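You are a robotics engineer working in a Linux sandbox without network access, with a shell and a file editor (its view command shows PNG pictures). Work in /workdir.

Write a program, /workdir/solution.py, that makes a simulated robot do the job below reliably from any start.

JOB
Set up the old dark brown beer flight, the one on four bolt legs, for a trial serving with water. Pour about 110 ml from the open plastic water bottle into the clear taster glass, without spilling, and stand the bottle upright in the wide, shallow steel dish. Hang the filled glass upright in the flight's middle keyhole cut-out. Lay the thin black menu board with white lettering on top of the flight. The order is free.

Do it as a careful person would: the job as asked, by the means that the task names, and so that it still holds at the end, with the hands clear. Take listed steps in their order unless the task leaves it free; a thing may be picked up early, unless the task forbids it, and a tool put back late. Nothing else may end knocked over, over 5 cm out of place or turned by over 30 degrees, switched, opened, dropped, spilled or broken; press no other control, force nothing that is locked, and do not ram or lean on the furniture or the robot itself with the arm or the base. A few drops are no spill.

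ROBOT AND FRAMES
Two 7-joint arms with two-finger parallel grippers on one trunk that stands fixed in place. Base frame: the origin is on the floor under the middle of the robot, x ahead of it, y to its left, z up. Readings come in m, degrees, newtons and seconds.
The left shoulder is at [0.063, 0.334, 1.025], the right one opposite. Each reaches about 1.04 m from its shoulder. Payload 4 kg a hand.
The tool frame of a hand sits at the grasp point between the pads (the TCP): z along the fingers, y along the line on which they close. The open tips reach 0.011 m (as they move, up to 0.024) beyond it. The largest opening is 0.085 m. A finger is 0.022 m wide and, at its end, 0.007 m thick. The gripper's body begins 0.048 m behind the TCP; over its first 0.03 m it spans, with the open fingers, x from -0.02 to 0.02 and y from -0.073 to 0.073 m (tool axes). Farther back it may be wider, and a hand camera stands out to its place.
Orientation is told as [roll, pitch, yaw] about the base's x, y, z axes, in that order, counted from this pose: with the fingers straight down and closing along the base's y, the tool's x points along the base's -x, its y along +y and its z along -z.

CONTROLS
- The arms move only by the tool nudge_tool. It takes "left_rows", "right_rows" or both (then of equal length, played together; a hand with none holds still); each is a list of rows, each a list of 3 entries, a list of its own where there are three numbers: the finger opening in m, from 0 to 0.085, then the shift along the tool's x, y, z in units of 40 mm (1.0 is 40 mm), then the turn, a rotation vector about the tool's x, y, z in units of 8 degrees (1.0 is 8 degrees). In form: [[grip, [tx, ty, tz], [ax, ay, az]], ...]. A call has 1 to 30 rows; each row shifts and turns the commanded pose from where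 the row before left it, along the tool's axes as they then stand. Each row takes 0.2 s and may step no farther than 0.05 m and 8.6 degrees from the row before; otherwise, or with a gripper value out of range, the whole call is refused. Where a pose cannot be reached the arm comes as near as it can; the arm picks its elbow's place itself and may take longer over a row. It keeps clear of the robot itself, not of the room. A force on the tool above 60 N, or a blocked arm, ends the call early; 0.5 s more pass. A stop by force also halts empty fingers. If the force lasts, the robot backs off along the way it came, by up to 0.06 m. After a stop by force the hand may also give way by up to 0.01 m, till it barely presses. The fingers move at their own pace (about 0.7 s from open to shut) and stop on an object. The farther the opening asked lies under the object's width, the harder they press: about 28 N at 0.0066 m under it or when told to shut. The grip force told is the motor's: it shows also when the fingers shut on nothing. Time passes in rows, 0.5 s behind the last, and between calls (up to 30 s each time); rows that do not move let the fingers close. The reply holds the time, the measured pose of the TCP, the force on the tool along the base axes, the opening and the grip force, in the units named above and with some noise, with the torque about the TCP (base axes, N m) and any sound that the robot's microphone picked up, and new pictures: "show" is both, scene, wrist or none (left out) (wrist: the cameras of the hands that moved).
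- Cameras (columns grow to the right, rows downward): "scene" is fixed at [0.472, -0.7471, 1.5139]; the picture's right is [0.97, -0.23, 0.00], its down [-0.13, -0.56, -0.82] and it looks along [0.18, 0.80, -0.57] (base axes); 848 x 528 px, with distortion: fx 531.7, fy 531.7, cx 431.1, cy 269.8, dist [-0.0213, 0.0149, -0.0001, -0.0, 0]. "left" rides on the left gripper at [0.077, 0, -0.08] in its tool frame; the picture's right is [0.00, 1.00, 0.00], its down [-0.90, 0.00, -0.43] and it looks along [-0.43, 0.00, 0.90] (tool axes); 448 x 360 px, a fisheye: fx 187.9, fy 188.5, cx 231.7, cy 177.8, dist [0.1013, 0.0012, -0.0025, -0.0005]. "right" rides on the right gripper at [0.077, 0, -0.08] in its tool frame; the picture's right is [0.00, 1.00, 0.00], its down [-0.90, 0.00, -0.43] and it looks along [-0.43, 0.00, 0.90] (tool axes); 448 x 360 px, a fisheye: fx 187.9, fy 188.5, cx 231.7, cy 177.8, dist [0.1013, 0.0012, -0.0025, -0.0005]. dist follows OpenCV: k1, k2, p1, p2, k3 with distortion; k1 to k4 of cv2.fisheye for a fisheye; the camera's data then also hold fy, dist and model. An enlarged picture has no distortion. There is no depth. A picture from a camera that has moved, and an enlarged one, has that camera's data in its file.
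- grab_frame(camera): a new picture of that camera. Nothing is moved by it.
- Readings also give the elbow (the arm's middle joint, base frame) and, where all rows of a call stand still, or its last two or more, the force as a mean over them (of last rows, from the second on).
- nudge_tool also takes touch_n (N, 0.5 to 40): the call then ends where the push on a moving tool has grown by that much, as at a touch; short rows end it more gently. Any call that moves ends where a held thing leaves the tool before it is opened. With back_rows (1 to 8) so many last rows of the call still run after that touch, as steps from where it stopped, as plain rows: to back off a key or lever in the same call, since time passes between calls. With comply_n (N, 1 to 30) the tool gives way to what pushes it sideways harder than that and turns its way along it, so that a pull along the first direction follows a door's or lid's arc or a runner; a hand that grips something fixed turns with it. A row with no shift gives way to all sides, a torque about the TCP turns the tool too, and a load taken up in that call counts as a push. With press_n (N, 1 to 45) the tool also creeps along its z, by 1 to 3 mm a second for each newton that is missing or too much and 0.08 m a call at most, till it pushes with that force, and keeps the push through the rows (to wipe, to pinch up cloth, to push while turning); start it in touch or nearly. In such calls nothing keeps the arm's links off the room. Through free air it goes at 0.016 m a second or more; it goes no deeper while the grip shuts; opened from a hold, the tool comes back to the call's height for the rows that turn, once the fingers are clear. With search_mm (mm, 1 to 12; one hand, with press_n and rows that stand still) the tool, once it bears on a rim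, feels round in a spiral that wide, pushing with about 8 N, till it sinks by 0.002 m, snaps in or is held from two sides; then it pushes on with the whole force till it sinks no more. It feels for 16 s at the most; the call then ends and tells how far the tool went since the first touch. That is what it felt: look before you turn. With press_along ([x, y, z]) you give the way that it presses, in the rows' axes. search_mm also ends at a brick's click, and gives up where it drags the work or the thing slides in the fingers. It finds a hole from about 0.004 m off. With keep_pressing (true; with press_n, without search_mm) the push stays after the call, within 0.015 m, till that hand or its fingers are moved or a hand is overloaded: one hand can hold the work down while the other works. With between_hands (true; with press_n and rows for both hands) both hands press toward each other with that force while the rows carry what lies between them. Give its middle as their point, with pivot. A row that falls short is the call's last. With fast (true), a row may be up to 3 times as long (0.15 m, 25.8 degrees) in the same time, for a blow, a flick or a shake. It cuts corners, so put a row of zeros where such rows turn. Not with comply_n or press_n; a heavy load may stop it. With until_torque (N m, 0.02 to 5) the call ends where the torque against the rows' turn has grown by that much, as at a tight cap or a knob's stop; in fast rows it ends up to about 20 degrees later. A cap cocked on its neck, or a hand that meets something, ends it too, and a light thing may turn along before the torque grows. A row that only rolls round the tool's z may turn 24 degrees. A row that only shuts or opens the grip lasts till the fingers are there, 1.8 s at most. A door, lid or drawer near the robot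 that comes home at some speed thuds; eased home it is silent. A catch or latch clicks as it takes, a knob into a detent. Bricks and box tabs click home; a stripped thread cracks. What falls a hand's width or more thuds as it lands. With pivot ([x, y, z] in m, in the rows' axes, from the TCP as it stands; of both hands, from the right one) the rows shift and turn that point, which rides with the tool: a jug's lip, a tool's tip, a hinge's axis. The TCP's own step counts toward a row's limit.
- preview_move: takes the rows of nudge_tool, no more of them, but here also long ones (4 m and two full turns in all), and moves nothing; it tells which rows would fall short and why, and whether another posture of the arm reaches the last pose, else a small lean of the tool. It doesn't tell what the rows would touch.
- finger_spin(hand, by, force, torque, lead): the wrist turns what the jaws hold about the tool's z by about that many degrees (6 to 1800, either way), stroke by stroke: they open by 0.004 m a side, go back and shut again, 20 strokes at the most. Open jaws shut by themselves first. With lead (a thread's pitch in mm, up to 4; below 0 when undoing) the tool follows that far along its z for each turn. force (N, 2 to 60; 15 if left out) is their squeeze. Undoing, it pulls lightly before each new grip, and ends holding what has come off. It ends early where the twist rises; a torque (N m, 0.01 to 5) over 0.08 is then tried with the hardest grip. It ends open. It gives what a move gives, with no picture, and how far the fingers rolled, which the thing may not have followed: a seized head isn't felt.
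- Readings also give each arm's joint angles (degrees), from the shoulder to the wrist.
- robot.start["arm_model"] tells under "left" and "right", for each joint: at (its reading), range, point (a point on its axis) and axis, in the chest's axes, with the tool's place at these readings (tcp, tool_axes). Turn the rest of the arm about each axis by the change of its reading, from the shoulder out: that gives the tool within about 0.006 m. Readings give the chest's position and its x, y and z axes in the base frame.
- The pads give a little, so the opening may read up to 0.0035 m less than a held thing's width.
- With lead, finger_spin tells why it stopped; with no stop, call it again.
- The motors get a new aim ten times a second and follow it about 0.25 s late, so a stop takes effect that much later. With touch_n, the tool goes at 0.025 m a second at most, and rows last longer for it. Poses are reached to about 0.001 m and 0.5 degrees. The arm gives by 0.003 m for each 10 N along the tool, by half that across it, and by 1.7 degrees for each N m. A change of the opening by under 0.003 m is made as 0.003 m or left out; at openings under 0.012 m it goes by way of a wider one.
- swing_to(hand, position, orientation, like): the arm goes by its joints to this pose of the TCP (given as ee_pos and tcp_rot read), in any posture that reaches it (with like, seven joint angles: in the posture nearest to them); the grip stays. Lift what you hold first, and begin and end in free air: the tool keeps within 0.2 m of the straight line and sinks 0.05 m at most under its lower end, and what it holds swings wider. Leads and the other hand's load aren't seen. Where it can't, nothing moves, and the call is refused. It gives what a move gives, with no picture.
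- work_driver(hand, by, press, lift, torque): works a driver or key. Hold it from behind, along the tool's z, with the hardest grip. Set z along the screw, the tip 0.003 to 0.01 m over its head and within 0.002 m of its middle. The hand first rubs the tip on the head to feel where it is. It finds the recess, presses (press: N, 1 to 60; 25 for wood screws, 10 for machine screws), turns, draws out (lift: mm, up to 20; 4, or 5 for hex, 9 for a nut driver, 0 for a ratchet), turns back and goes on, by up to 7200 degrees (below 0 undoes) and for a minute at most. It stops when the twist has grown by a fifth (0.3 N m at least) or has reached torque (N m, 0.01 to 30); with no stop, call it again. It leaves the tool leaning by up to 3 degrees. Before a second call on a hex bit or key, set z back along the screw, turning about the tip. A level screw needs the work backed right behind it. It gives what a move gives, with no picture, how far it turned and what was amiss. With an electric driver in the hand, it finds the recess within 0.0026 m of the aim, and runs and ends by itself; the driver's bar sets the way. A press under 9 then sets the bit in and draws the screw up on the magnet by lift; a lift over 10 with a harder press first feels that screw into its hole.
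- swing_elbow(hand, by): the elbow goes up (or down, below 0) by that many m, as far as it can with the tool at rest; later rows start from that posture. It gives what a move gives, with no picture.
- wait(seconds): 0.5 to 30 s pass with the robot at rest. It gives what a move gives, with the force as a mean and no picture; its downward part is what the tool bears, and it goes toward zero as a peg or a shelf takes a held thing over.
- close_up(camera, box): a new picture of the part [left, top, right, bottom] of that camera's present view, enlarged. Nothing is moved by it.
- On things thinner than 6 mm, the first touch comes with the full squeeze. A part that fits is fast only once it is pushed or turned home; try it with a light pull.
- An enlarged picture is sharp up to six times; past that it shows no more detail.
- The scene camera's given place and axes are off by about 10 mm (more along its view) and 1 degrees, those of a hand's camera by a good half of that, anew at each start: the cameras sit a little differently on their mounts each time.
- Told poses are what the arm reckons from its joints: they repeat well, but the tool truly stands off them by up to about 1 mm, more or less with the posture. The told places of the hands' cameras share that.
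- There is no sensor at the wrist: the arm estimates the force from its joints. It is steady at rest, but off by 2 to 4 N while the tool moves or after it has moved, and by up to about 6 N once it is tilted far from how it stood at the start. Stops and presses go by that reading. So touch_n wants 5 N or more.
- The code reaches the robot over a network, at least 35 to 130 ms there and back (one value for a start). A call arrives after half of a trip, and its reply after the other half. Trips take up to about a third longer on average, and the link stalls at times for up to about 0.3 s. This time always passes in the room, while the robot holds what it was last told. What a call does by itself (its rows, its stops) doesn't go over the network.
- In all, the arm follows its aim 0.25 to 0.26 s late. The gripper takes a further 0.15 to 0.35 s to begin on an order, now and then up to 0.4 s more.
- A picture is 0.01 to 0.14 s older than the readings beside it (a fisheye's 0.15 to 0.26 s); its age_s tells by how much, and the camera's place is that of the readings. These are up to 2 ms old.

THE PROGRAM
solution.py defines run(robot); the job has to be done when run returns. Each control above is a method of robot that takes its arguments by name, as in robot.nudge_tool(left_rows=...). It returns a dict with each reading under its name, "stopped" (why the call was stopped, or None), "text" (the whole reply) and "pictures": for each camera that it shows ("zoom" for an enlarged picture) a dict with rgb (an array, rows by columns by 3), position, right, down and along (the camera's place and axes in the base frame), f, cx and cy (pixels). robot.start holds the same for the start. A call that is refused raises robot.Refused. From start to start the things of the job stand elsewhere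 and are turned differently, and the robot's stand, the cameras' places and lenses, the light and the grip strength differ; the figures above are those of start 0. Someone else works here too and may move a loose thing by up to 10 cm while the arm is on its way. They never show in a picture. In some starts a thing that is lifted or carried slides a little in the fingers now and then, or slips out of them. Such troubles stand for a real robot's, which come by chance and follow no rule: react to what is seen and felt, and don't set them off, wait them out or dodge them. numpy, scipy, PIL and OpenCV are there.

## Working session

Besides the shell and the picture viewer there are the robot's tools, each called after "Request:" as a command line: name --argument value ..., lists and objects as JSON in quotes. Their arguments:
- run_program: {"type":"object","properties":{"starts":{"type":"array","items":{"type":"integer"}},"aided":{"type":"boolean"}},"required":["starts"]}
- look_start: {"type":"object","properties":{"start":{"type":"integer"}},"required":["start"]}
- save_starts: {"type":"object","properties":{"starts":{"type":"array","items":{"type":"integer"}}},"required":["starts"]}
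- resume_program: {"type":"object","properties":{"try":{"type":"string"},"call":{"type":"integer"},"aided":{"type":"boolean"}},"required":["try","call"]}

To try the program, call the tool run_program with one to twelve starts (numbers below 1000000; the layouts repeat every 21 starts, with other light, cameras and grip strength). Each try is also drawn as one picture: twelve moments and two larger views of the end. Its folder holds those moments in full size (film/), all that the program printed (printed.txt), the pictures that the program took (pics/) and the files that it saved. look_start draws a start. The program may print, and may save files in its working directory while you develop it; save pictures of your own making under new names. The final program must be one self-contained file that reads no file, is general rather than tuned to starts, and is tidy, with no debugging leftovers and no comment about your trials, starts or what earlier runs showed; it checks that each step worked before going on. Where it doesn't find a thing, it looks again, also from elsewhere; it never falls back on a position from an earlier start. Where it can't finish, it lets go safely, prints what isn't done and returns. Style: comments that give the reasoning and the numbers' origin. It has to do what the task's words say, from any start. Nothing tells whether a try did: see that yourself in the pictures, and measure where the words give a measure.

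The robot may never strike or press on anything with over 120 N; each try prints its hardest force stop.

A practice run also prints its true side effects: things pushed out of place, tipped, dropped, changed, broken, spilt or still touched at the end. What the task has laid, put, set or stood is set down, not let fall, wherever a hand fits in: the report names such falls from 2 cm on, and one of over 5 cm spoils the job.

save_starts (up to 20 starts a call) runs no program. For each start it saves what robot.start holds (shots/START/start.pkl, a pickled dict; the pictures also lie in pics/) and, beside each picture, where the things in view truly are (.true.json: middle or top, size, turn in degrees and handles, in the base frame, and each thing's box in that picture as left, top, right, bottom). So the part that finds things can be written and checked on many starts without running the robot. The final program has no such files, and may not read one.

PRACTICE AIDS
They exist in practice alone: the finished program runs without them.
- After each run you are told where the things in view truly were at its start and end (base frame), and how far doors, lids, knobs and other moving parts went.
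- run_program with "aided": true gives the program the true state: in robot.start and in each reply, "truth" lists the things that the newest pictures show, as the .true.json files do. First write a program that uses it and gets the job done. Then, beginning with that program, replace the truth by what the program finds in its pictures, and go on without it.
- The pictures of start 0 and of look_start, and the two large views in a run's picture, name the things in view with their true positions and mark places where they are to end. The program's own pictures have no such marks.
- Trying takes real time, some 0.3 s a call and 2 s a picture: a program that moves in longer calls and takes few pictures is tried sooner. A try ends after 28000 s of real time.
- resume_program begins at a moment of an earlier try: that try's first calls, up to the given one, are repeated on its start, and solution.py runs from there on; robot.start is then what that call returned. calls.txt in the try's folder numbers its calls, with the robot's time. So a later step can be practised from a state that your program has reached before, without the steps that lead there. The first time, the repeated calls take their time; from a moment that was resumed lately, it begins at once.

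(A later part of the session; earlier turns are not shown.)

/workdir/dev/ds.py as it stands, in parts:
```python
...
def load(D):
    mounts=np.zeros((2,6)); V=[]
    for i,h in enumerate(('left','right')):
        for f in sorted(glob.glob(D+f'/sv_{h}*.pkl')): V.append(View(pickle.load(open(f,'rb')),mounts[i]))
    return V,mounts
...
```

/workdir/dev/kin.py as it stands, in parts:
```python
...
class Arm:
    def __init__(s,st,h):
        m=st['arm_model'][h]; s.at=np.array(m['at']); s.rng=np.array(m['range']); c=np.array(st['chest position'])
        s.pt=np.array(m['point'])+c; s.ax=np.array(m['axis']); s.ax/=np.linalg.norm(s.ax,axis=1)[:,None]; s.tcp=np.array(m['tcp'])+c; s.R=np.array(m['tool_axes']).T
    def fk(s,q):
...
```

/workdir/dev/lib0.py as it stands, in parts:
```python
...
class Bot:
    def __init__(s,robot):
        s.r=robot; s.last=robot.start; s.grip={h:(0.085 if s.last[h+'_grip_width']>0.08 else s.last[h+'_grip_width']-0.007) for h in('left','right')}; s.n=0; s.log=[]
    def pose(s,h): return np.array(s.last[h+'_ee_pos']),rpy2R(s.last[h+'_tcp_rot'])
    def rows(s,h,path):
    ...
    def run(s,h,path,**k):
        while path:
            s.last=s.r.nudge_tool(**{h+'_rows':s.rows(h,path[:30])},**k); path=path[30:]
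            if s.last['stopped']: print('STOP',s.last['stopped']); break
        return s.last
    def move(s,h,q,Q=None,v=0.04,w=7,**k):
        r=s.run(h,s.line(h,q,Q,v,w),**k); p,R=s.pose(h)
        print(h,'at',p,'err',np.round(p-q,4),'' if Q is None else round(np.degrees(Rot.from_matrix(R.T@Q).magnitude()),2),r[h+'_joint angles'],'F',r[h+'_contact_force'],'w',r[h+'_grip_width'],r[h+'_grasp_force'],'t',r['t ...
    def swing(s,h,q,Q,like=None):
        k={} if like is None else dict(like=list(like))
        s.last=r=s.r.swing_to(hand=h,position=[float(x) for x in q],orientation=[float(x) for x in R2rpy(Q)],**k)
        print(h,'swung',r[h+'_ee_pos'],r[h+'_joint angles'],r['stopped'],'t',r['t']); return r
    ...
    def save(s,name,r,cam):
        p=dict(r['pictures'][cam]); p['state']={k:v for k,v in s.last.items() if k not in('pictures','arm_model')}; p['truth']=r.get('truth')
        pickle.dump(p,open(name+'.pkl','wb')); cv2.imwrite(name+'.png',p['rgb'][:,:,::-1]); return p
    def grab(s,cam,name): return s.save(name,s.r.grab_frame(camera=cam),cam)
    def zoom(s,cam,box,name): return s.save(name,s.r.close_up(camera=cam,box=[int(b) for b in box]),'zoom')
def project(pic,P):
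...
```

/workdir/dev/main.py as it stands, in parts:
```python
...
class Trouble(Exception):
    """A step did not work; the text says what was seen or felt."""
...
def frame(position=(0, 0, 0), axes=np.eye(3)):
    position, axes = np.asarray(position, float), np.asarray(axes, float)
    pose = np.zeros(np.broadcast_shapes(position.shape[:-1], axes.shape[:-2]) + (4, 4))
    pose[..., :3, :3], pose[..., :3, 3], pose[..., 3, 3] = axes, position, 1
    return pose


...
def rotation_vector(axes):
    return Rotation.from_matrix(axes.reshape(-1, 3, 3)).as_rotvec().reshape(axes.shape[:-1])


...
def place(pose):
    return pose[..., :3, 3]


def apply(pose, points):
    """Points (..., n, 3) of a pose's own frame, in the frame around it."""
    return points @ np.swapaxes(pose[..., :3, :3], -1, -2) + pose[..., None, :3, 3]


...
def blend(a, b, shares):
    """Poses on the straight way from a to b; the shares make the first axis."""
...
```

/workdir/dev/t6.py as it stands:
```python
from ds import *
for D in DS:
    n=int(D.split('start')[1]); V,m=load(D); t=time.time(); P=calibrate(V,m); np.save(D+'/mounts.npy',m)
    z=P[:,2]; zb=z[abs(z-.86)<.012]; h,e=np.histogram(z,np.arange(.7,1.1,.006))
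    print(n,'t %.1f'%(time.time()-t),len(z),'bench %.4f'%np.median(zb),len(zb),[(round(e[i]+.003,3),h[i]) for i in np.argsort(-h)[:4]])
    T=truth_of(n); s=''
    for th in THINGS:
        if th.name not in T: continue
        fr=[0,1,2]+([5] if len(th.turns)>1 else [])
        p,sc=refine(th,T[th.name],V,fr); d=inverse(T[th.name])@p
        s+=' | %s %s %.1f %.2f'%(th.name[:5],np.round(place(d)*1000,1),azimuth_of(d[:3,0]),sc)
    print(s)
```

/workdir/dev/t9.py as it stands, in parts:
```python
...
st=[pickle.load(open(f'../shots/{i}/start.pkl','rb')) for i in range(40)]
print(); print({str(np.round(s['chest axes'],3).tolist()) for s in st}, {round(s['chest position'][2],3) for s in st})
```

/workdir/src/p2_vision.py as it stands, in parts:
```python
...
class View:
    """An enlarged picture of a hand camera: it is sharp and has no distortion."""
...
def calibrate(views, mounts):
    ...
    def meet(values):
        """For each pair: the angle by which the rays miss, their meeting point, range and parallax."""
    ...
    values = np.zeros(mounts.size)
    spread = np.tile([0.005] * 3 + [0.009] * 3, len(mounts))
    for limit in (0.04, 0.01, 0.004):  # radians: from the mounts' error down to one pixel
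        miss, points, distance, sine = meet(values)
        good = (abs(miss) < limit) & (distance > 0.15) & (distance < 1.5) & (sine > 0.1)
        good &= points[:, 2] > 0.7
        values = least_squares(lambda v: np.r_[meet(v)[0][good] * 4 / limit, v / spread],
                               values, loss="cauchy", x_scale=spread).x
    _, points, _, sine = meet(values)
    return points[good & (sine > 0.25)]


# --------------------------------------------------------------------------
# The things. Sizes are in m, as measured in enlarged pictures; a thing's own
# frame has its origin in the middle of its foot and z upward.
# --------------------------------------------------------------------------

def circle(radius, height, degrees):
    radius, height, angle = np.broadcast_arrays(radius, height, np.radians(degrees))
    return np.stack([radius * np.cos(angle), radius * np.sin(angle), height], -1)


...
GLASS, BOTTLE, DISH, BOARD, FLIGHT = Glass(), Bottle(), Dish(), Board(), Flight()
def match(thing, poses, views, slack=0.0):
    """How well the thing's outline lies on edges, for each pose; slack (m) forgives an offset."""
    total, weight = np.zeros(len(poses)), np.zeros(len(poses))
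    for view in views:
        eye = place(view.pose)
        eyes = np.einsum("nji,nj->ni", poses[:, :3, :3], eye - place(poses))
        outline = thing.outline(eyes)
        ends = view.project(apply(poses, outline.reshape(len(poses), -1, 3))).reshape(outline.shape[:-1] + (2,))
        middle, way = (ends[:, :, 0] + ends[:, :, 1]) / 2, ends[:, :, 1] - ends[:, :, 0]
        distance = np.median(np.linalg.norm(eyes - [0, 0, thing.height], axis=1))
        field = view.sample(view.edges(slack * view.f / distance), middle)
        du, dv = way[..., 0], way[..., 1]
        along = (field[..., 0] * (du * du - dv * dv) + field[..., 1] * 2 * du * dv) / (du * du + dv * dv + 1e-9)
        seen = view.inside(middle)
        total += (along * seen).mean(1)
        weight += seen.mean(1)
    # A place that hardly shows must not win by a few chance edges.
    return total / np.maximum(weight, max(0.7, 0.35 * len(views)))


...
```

View /workdir/pics/a.png

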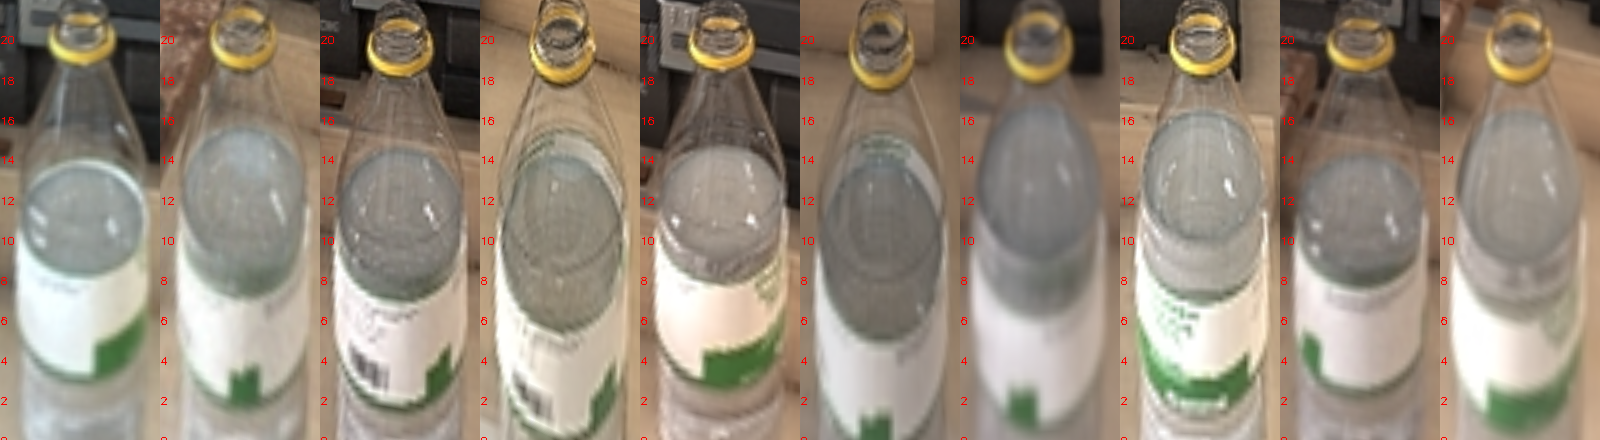

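```bash
cd /workdir/src; python3 - <<'EOF'
s=open('p2_vision.py').read()
s=s.replace('''    _, points, _, sine = meet(values)
    return points[good & (sine > 0.25)]
''','''    _, points, _, sine = meet(values)
    # The bench is the lowest level on which many of the spots lie.
    heights = np.sort(points[good & (sine > 0.25), 2])
    crowded = heights[:-20][heights[20:] - heights[:-20] < 0.004]
    if len(crowded) == 0:
        raise Trouble("the pictures share too few spots to show the bench")
    return np.median(heights[abs(heights - crowded[0] - 0.003) < 0.008])
''')
open('p2_vision.py','w').write(s)
p='/workdir/dev/t6.py'
EOF
cat > p3_motion.py <<'EOF'


# --------------------------------------------------------------------------
# Room to move. What moves is a set of spheres (x, y, z, radius); what stands
# is a set of upright blocks (x, y, yaw, half x, half y, corner radius, foot, top).
# --------------------------------------------------------------------------

def block(pose, half, foot, top, radius=0.0, middle=(0, 0)):
    x, y, z = apply(pose, np.array([[*middle, 0.0]]))[0]
    return [x, y, np.arctan2(pose[1, 0], pose[0, 0]), *half, radius, z + foot, z + top]


def blocks_around(spheres):
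    x, y, z, r = np.reshape(spheres, (-1, 4)).T
    return np.c_[x, y, 0 * x, 0 * x, 0 * x, r, z - r, z + r]


def carried(pose, spheres):
    points = apply(pose, spheres[:, :3])
    return np.concatenate([points, np.broadcast_to(spheres[:, 3:], points.shape[:-1] + (1,))], -1)


def clearance(spheres, blocks):
    """For sets of spheres (n, m, 4): the least distance (n, len(blocks)) to each block."""
    x, y, z, radius = np.moveaxis(spheres.astype(np.float32), -1, 0)[..., None]
    bx, by, yaw, half_x, half_y, corner, foot, top = np.asarray(blocks, np.float32).T
    dx, dy, cos, sin = x - bx, y - by, np.cos(yaw), np.sin(yaw)
    u, v = np.maximum(abs(dx * cos + dy * sin) - half_x, 0), np.maximum(abs(dy * cos - dx * sin) - half_y, 0)
    level, plumb = np.maximum(np.sqrt(u * u + v * v) - corner, 0), np.maximum(np.maximum(foot - z, z - top), 0)
    return (np.sqrt(level * level + plumb * plumb) - radius).min(-2)


def crowding(room):
    """The cost of passing close: none from 25 mm on, and no way at all under 2 mm."""
    nearest = np.sort(room, -1)[..., :3]
    cost = ((np.maximum(0.025 - nearest, 0) / 0.008) ** 2).sum(-1)
    return np.where(nearest[..., 0] < 0.002, np.inf, cost)


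OPEN = 0.085


def fingertip(opening):
    """How far the tips reach past the TCP: 0.011 m when open, 0.024 shut, on a link 0.057 long."""
    return np.sqrt(0.057 ** 2 - (opening / 2 - 0.005) ** 2) - 0.032


def hand_spheres(opening):
    y, tip = opening / 2, fingertip(opening)
    finger = np.array([(-0.006, y + 0.004, tip - 0.005, 0.005), (0.006, y + 0.004, tip - 0.005, 0.005),
                       (0, y + 0.006, -0.006, 0.012), (0, y + 0.011, -0.032, 0.016),
                       (0, y / 2 + 0.031, -0.063, 0.021), (0.06, 0.02, -0.155, 0.03)])
    body = [(0, 0, -0.068, 0.022), (0, 0, -0.105, 0.043), (-0.038, 0, -0.11, 0.026), (-0.038, 0, -0.135, 0.026),
            (0.083, 0, -0.093, 0.027), (0, 0, -0.15, 0.047), (0, 0, -0.2, 0.047), (0, 0, -0.25, 0.05)]
    return np.r_[finger, finger * [1, -1, 1, 1], body]


def skin(thing):
    """Points on a thing's surface, as spheres without a radius."""
    if thing is BOARD:
        points = thing.rim[::2, 0]
    else:
        heights = np.linspace(0, thing.height, 2 + int(thing.height / 0.03))[:, None]
        points = circle(thing.radius(heights), heights, np.arange(0, 360, 45)).reshape(-1, 3)
    return np.c_[points, np.zeros(len(points))]


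# --------------------------------------------------------------------------
# An arm with its hand and camera
# --------------------------------------------------------------------------

class Arm:
    WIDE = (90, 10, 374, 250)  # the part of the fisheye picture above the fingers, about 100 degrees

    def __init__(self, robot, side, readings, mount):
        self.robot, self.side, self.readings, self.mount = robot, side, readings, mount
        self.sign = 1 if side == "left" else -1
        model = readings["arm_model"][side]
        chest = frame(readings["chest position"], np.transpose(readings["chest axes"]))
        self.zero = np.array(model["at"], float)
        self.limits = np.array(model["range"], float).T
        self.limits[0, 3] = 12  # an elbow straighter than this gains under 4 mm, less than the model's error
        self.points = apply(chest, np.array(model["point"], float))
        self.axes = np.array(model["axis"], float) @ chest[:3, :3].T
        self.axes /= np.linalg.norm(self.axes, axis=1, keepdims=True)
        self.tool = chest @ frame(model["tcp"], np.transpose(model["tool_axes"]))
        self.aim = self.pose  # rows count from the commanded pose, not the measured one
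        self.lens = readings["pictures"][side]
        self.camera = inverse(self.pose) @ View(self.lens, mount).told
        self.opening = OPEN
        self.thing = self.grip = None  # what it holds, and the tool's pose in that thing's frame
        self.settled = True

    # ---- readings

    @property
    def pose(self):
        axes = Rotation.from_euler("xyz", self.readings[self.side + "_tcp_rot"], degrees=True).as_matrix()
        return frame(self.readings[self.side + "_ee_pos"], axes @ FINGERS_DOWN)

    @property
    def joints(self):
        return np.array(self.readings[self.side + "_joint angles"], float)

    @property
    def width(self):
        return self.readings[self.side + "_grip_width"]

    def call(self, control, **arguments):
        try:
            reply = getattr(self.robot, control)(**arguments)
        except self.robot.Refused as refusal:
            raise Trouble(f"{control} was refused: {refusal}")
        self.readings.update(reply)
        return reply

    # ---- the arm's model, for many postures at once

    def forward(self, joints):
        """Tool poses, and the joints' points and axes."""
        pose, points, axes = np.eye(4), [], []
        for angle, point, axis in zip(np.radians(joints - self.zero).T, self.points, self.axes):
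            cross = np.cross(np.eye(3), axis)
            spin = np.eye(3) + np.sin(angle)[:, None, None] * cross + (1 - np.cos(angle))[:, None, None] * (cross @ cross)
            pose = pose @ frame(point - spin @ point, spin)
            points.append(pose[:, :3, :3] @ point + place(pose))
            axes.append(pose[:, :3, :3] @ axis)
        return pose @ self.tool, np.stack(points, 1), np.stack(axes, 1)

    def solve(self, joints, goals, rounds=3, elbow_up=False):
        """The least joint motion to the goals, which is how the arm follows rows; and the miss (m)."""
        for left in range(rounds, -1, -1):
            pose, points, axes = self.forward(joints)
            twist = rotation_vector(goals[:, :3, :3] @ np.swapaxes(pose[:, :3, :3], 1, 2))
            miss = np.c_[place(goals) - place(pose), 0.3 * twist]  # 0.3 m: the hand's length
            if left == 0:
                return joints, np.linalg.norm(miss, axis=1)
            rates = np.concatenate([np.cross(axes, place(pose)[:, None] - points), 0.3 * axes], 2)
            wish = np.zeros_like(joints)
            if elbow_up and left > 4:
                wish[:, 2] = -0.5 * np.radians(joints[:, 2])
                miss -= np.einsum("nji,nj->ni", rates, wish)
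            effort = np.linalg.solve(np.swapaxes(rates, 1, 2) @ rates + 1e-4 * np.eye(6), miss[..., None])
            step = np.degrees(wish + (rates @ effort)[..., 0])
            step *= 20 / np.maximum(abs(step).max(1, keepdims=True), 20)
            joints = np.clip(joints + step, *self.limits)

    def link_spheres(self, joints):
        points = self.forward(joints)[1]
        shoulder, elbow, wrist = points[:, 1:2], points[:, 3:4], points[:, 5:6]
        shares = np.linspace(0, 1, 5)[:, None]
        centres = np.concatenate([shoulder + shares[2:4] * (elbow - shoulder), elbow + shares * (wrist - elbow)], 1)
        return np.concatenate([centres, np.full(centres.shape[:2] + (1,), 0.058)], 2)

    def body(self):
        """The hand and what it holds, as spheres in the tool's frame."""
        if self.thing is None:
            return hand_spheres(max(self.width, self.opening))
        return np.r_[hand_spheres(self.width), carried(inverse(self.grip), skin(self.thing))]

    def blocks(self, poses=None, joints=None):
        """The room this arm takes up, now or at the given poses."""
        poses, joints = (self.pose[None], self.joints[None]) if poses is None else (poses, joints)
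        spheres = hand_spheres(self.width)
        if self.thing in (BOTTLE, GLASS):
            heights = np.arange(0.02, self.thing.height, 0.04)
            core = np.c_[0 * heights, 0 * heights, heights, self.thing.radius(heights)]
            spheres = np.r_[spheres, carried(inverse(self.grip), core)]
        return blocks_around(np.concatenate([carried(poses, spheres), self.link_spheres(joints)], 1))

    # ---- choosing between routes

    def strain(self, joints):
        """The cost of postures near a joint's limit, or with the wrist straight, where it may whip round."""
        spare = np.minimum(joints - self.limits[0], self.limits[1] - joints).min(1)
        return (np.maximum(14 - spare, 0) / 4) ** 2 + (np.maximum(16 - abs(joints[:, 5]), 0) / 5) ** 2

    def rate_swing(self, goals, blocks):
        """For each goal the best posture with the elbow up, and the cost of swinging there."""
        best, least = np.tile(self.joints, (len(goals), 1)), np.full(len(goals), np.inf)
        for roll, bend in ((0, 50), (0, -40), (-70, 50), (70, 50)):
            seed = np.tile([0.0, 10, 0, 90, roll, bend, -40 - roll], (len(goals), 1))
            joints, miss = self.solve(seed, goals, rounds=24, elbow_up=True)
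            cost = np.where(miss < 0.002, self.strain(joints), np.inf)
            cost += ((joints - self.joints) ** 2).sum(1) / 200 ** 2 + (joints[:, 4] / 130) ** 2
            best[cost < least], least = joints[cost < least], np.minimum(cost, least)
        room = np.inf
        for share in np.linspace(0.1, 1, 10):
            joints = self.joints + share * (best - self.joints)
            spheres = np.concatenate([carried(self.forward(joints)[0], self.body()), self.link_spheres(joints)], 1)
            room = np.minimum(room, clearance(spheres, blocks))
        return best, least + crowding(room)

    def rate_route(self, legs, cost, poses=None, joints=None):
        """Adds to each candidate's cost that of its legs: (goals, moving spheres, blocks).

        Also gives the joint angles at the end of each leg.
        """
        cost = np.array(cost, float)
        poses = np.broadcast_to(self.aim if poses is None else poses, (len(cost), 4, 4))
        joints = np.array(np.broadcast_to(self.joints if joints is None else joints, (len(cost), 7)))
        strain, tight, ends = np.zeros((2, len(cost))), None, []
        strain, tight = strain
        for goals, spheres, blocks in legs:
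            goals, live = np.broadcast_to(goals, poses.shape), np.isfinite(cost + tight)
            if not live.any():
                break
            distance, angle = gap(poses[live], goals[live])
            steps = 1 + int(max(distance.max() / 0.025, angle.max() / 9))
            room = np.inf
            for way in blend(poses[live], goals[live], np.arange(1, steps + 1) / steps):
                joints[live], miss = self.solve(joints[live], way)
                strain[live] = np.maximum(strain[live], np.where(miss < 0.003, self.strain(joints[live]), np.inf))
                moving = np.concatenate([carried(way, spheres), self.link_spheres(joints[live])], 1)
                room = np.minimum(room, clearance(moving, blocks))
            tight[live] = np.maximum(tight[live], crowding(room))
            cost[np.isinf(strain)] = np.inf
            poses = goals
            ends.append(joints.copy())
        return cost + strain + tight, ends

    # ---- moving

    def rows(self, poses):
        rows = []
        for pose in poses:
            step = inverse(self.aim) @ pose
            spin = np.degrees(rotation_vector(step[:3, :3]))
            rows.append([self.opening, (place(step) / 0.04).tolist(), (spin / 8).tolist()])
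            self.aim = pose
        return rows

    def follow(self, poses, **options):
        """Runs through the poses, 0.2 s to each. Gives the reason if the robot stopped early."""
        self.settled = False
        for start in range(0, len(poses), 30):
            rows = self.rows(poses[start:start + 30])
            stopped = self.call("nudge_tool", **{self.side + "_rows": rows}, **options)["stopped"]
            distance, angle = gap(self.pose, self.aim)
            if stopped or distance > 0.008 or angle > 4:
                self.aim = self.pose
                return stopped or f"it fell short by {distance:.3f} m and {angle:.0f} degrees"
        return None

    def go(self, *goals, pace=None):
        """Goes straight from goal to goal, easing in and out; pace is m and degrees a row at most."""
        stride, spin = pace or ((0.04, 8) if self.thing is None else (0.02, 5))
        poses = [self.aim]
        for goal in goals:
            distance, angle = gap(poses[-1], goal)
            count = 1 + int(1.5 * max(distance / stride, angle / spin))
            shares = np.arange(1, count + 1) / count
            poses += list(blend(poses[-1], goal, shares ** 2 * (3 - 2 * shares)))
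        stopped = self.follow(poses[1:])
        if stopped:
            raise Trouble(f"the {self.side} arm stopped: {stopped}")

    def swing(self, goal, joints):
        angles = Rotation.from_matrix(goal[:3, :3] @ FINGERS_DOWN).as_euler("xyz", degrees=True)
        reply = self.call("swing_to", hand=self.side, position=place(goal).tolist(),
                          orientation=angles.tolist(), like=[float(angle) for angle in joints])
        self.aim, self.settled = goal, False
        if reply["stopped"]:
            self.aim = self.pose
            raise Trouble(f"the {self.side} arm stopped in a swing: {reply['stopped']}")

    def set_opening(self, opening):
        """The second and third row cover the gripper's late start, up to 0.75 s."""
        self.opening = opening
        self.call("nudge_tool", **{self.side + "_rows": self.rows([self.aim] * 3)})

    # ---- looking

    def look(self, box=WIDE):
        if not self.settled:  # a picture is up to 0.26 s older than the camera's told place
            self.call("wait", seconds=0.5)
            self.settled = True
        reply = self.call("close_up", camera=self.side, box=[int(edge) for edge in box])
        return View(reply["pictures"]["zoom"], self.mount)

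    def box_around(self, points):
        """The part of the fisheye picture that holds the points."""
        x, y, z = apply(inverse(self.pose @ self.camera), points).T
        radius = np.hypot(x, y) + 1e-9
        angle = np.minimum(np.arctan2(radius, z), 1.0)  # farther out an enlargement is too stretched
        scale = self.lens["f"] * angle * (1 + self.lens["dist"][0] * angle ** 2) / radius
        pixels = np.c_[self.lens["cx"] + scale * x, self.lens["cy"] + scale * y]
        size = np.array(np.shape(self.lens["rgb"])[1::-1])
        low = np.clip(pixels.min(0) - 4, 0, size - 60)
        return (*low, *np.clip(pixels.max(0) + 4, low + 60, size))
EOF
python3 - <<'EOF'
s=open('/workdir/src/p3_motion.py').read()
s=s.replace('''        strain, tight, ends = np.zeros((2, len(cost))), None, []
        strain, tight = strain
''','''        strain, tight, ends = np.zeros(len(cost)), np.zeros(len(cost)), []
''')
open('/workdir/src/p3_motion.py','w').write(s)
import pickle
st=pickle.load(open('/workdir/shots/0/start.pkl','rb'))
print(st.keys()); print({k:(v if k!='rgb' else v.shape) for k,v in st['pictures']['left'].items()}); print(st['arm_model']['left'])
EOF
cat /workdir/runs/008_start6/calls.txt | tail -12 | cut -c1-100; grep '^[0-9] ' /workdir/runs/008_start6/printed.txt | head -10
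```

```text
dict_keys(['stopped', 'text', 't', 'left_ee_pos', 'left_tcp_rot', 'left_contact_force', 'left_moment', 'left_grip_width', 'left_grasp_force', 'left_joint angles', 'left_elbow', 'right_ee_pos', 'right_tcp_rot', 'right_contact_force', 'right_moment', 'right_grip_width', 'right_grasp_force', 'right_joint angles', 'right_elbow', 'chest position', 'chest axes', 'pictures', 'arm_model'])
{'position': array([0.2777, 0.1268, 1.2559]), 'right': array([-0.002 ,  1.    ,  0.0012]), 'down': array([0.9028, 0.0012, 0.43  ]), 'along': array([ 0.43  ,  0.0019, -0.9029]), 'f': 187.9, 'cx': 231.7, 'cy': 177.8, 'fy': 188.5, 'dist': array([ 0.1013,  0.0012, -0.0025, -0.0005]), 'model': 'fisheye', 'age_s': 0.24, 'rgb': (360, 448, 3)}
{'at': [33.47, 6.33, -1.06, 75.83, 0.16, 97.86, 145.37], 'range': [[-175.0, 175.0], [-126.0, 126.0], [-175.0, 175.0], [2.0, 145.0], [-175.0, 175.0], [-117.0, 117.0], [-175.0, 175.0]], 'point': [[0.06, 0.33, -0.1284], [0.063, 0.3345, 0.0], [0.0858, 0.327, 0.2091], [0.1016, 0.309, 0.4182], [0.2681, 0.1867, 0.4466], [0.3545, 0.1271, 0.4611], [0.3544, 0.1271, 0.2936]], 'axis': [[0.0, 0.0, -1.0], [0.5516, 0.8341, 0.0], [0.092, -0.0608, 0.9939], [0.5669, 0.8238, -0.0021], [0.8163, -0.5614, 0.1363], [0.5666, 0.824, 0.0008], [0.0001, 0.0009, -1.0]], 'slides': [False, False, False, False, False, False, False], 'tcp': [0.3544, 0.1272, 0.1516], 'tool_axes': [[-1.0, -0.0021, -0.0001], [-0.0021, 1.0, 0.0009], [0.0001, 0.0009, -1.0]]}
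20 34.8 s close_up
21 34.9 s close_up
22 35.7 s nudge_tool
23 36.5 s nudge_tool
24 37.4 s nudge_tool
25 38.2 s nudge_tool
26 39.0 s nudge_tool
27 39.8 s nudge_tool
28 40.7 s nudge_tool
29 41.5 s nudge_tool
30 42.3 s nudge_tool
31 43.1 s nudge_tool
0 [0. 0. 0.] [0. 0. 0.]
1 [ 0.0005 -0.0001 -0.0007] [ 0.03 -0.1   0.74]
2 [ 0.0002 -0.0001 -0.0005] [ 0.03 -0.1   0.74]
3 [ 0.0003 -0.0001 -0.0006] [ 0.03 -0.1   0.74]
4 [ 0.0008 -0.0003 -0.0002] [-0.   -0.19  1.34]
5 [ 0.0007 -0.0002 -0.0003] [ 0.03 -0.19  1.19]
6 [ 0.0007 -0.0003 -0.0003] [ 0.03 -0.19  1.19]
7 [ 0.0013 -0.0003 -0.0008] [ 0.06 -0.18  1.71]
8 [ 0.0013 -0.0004 -0.0009] [ 0.06 -0.18  1.71]
9 [ 0.002   0.0001 -0.0001] [-0.27 -0.18  2.08]
```

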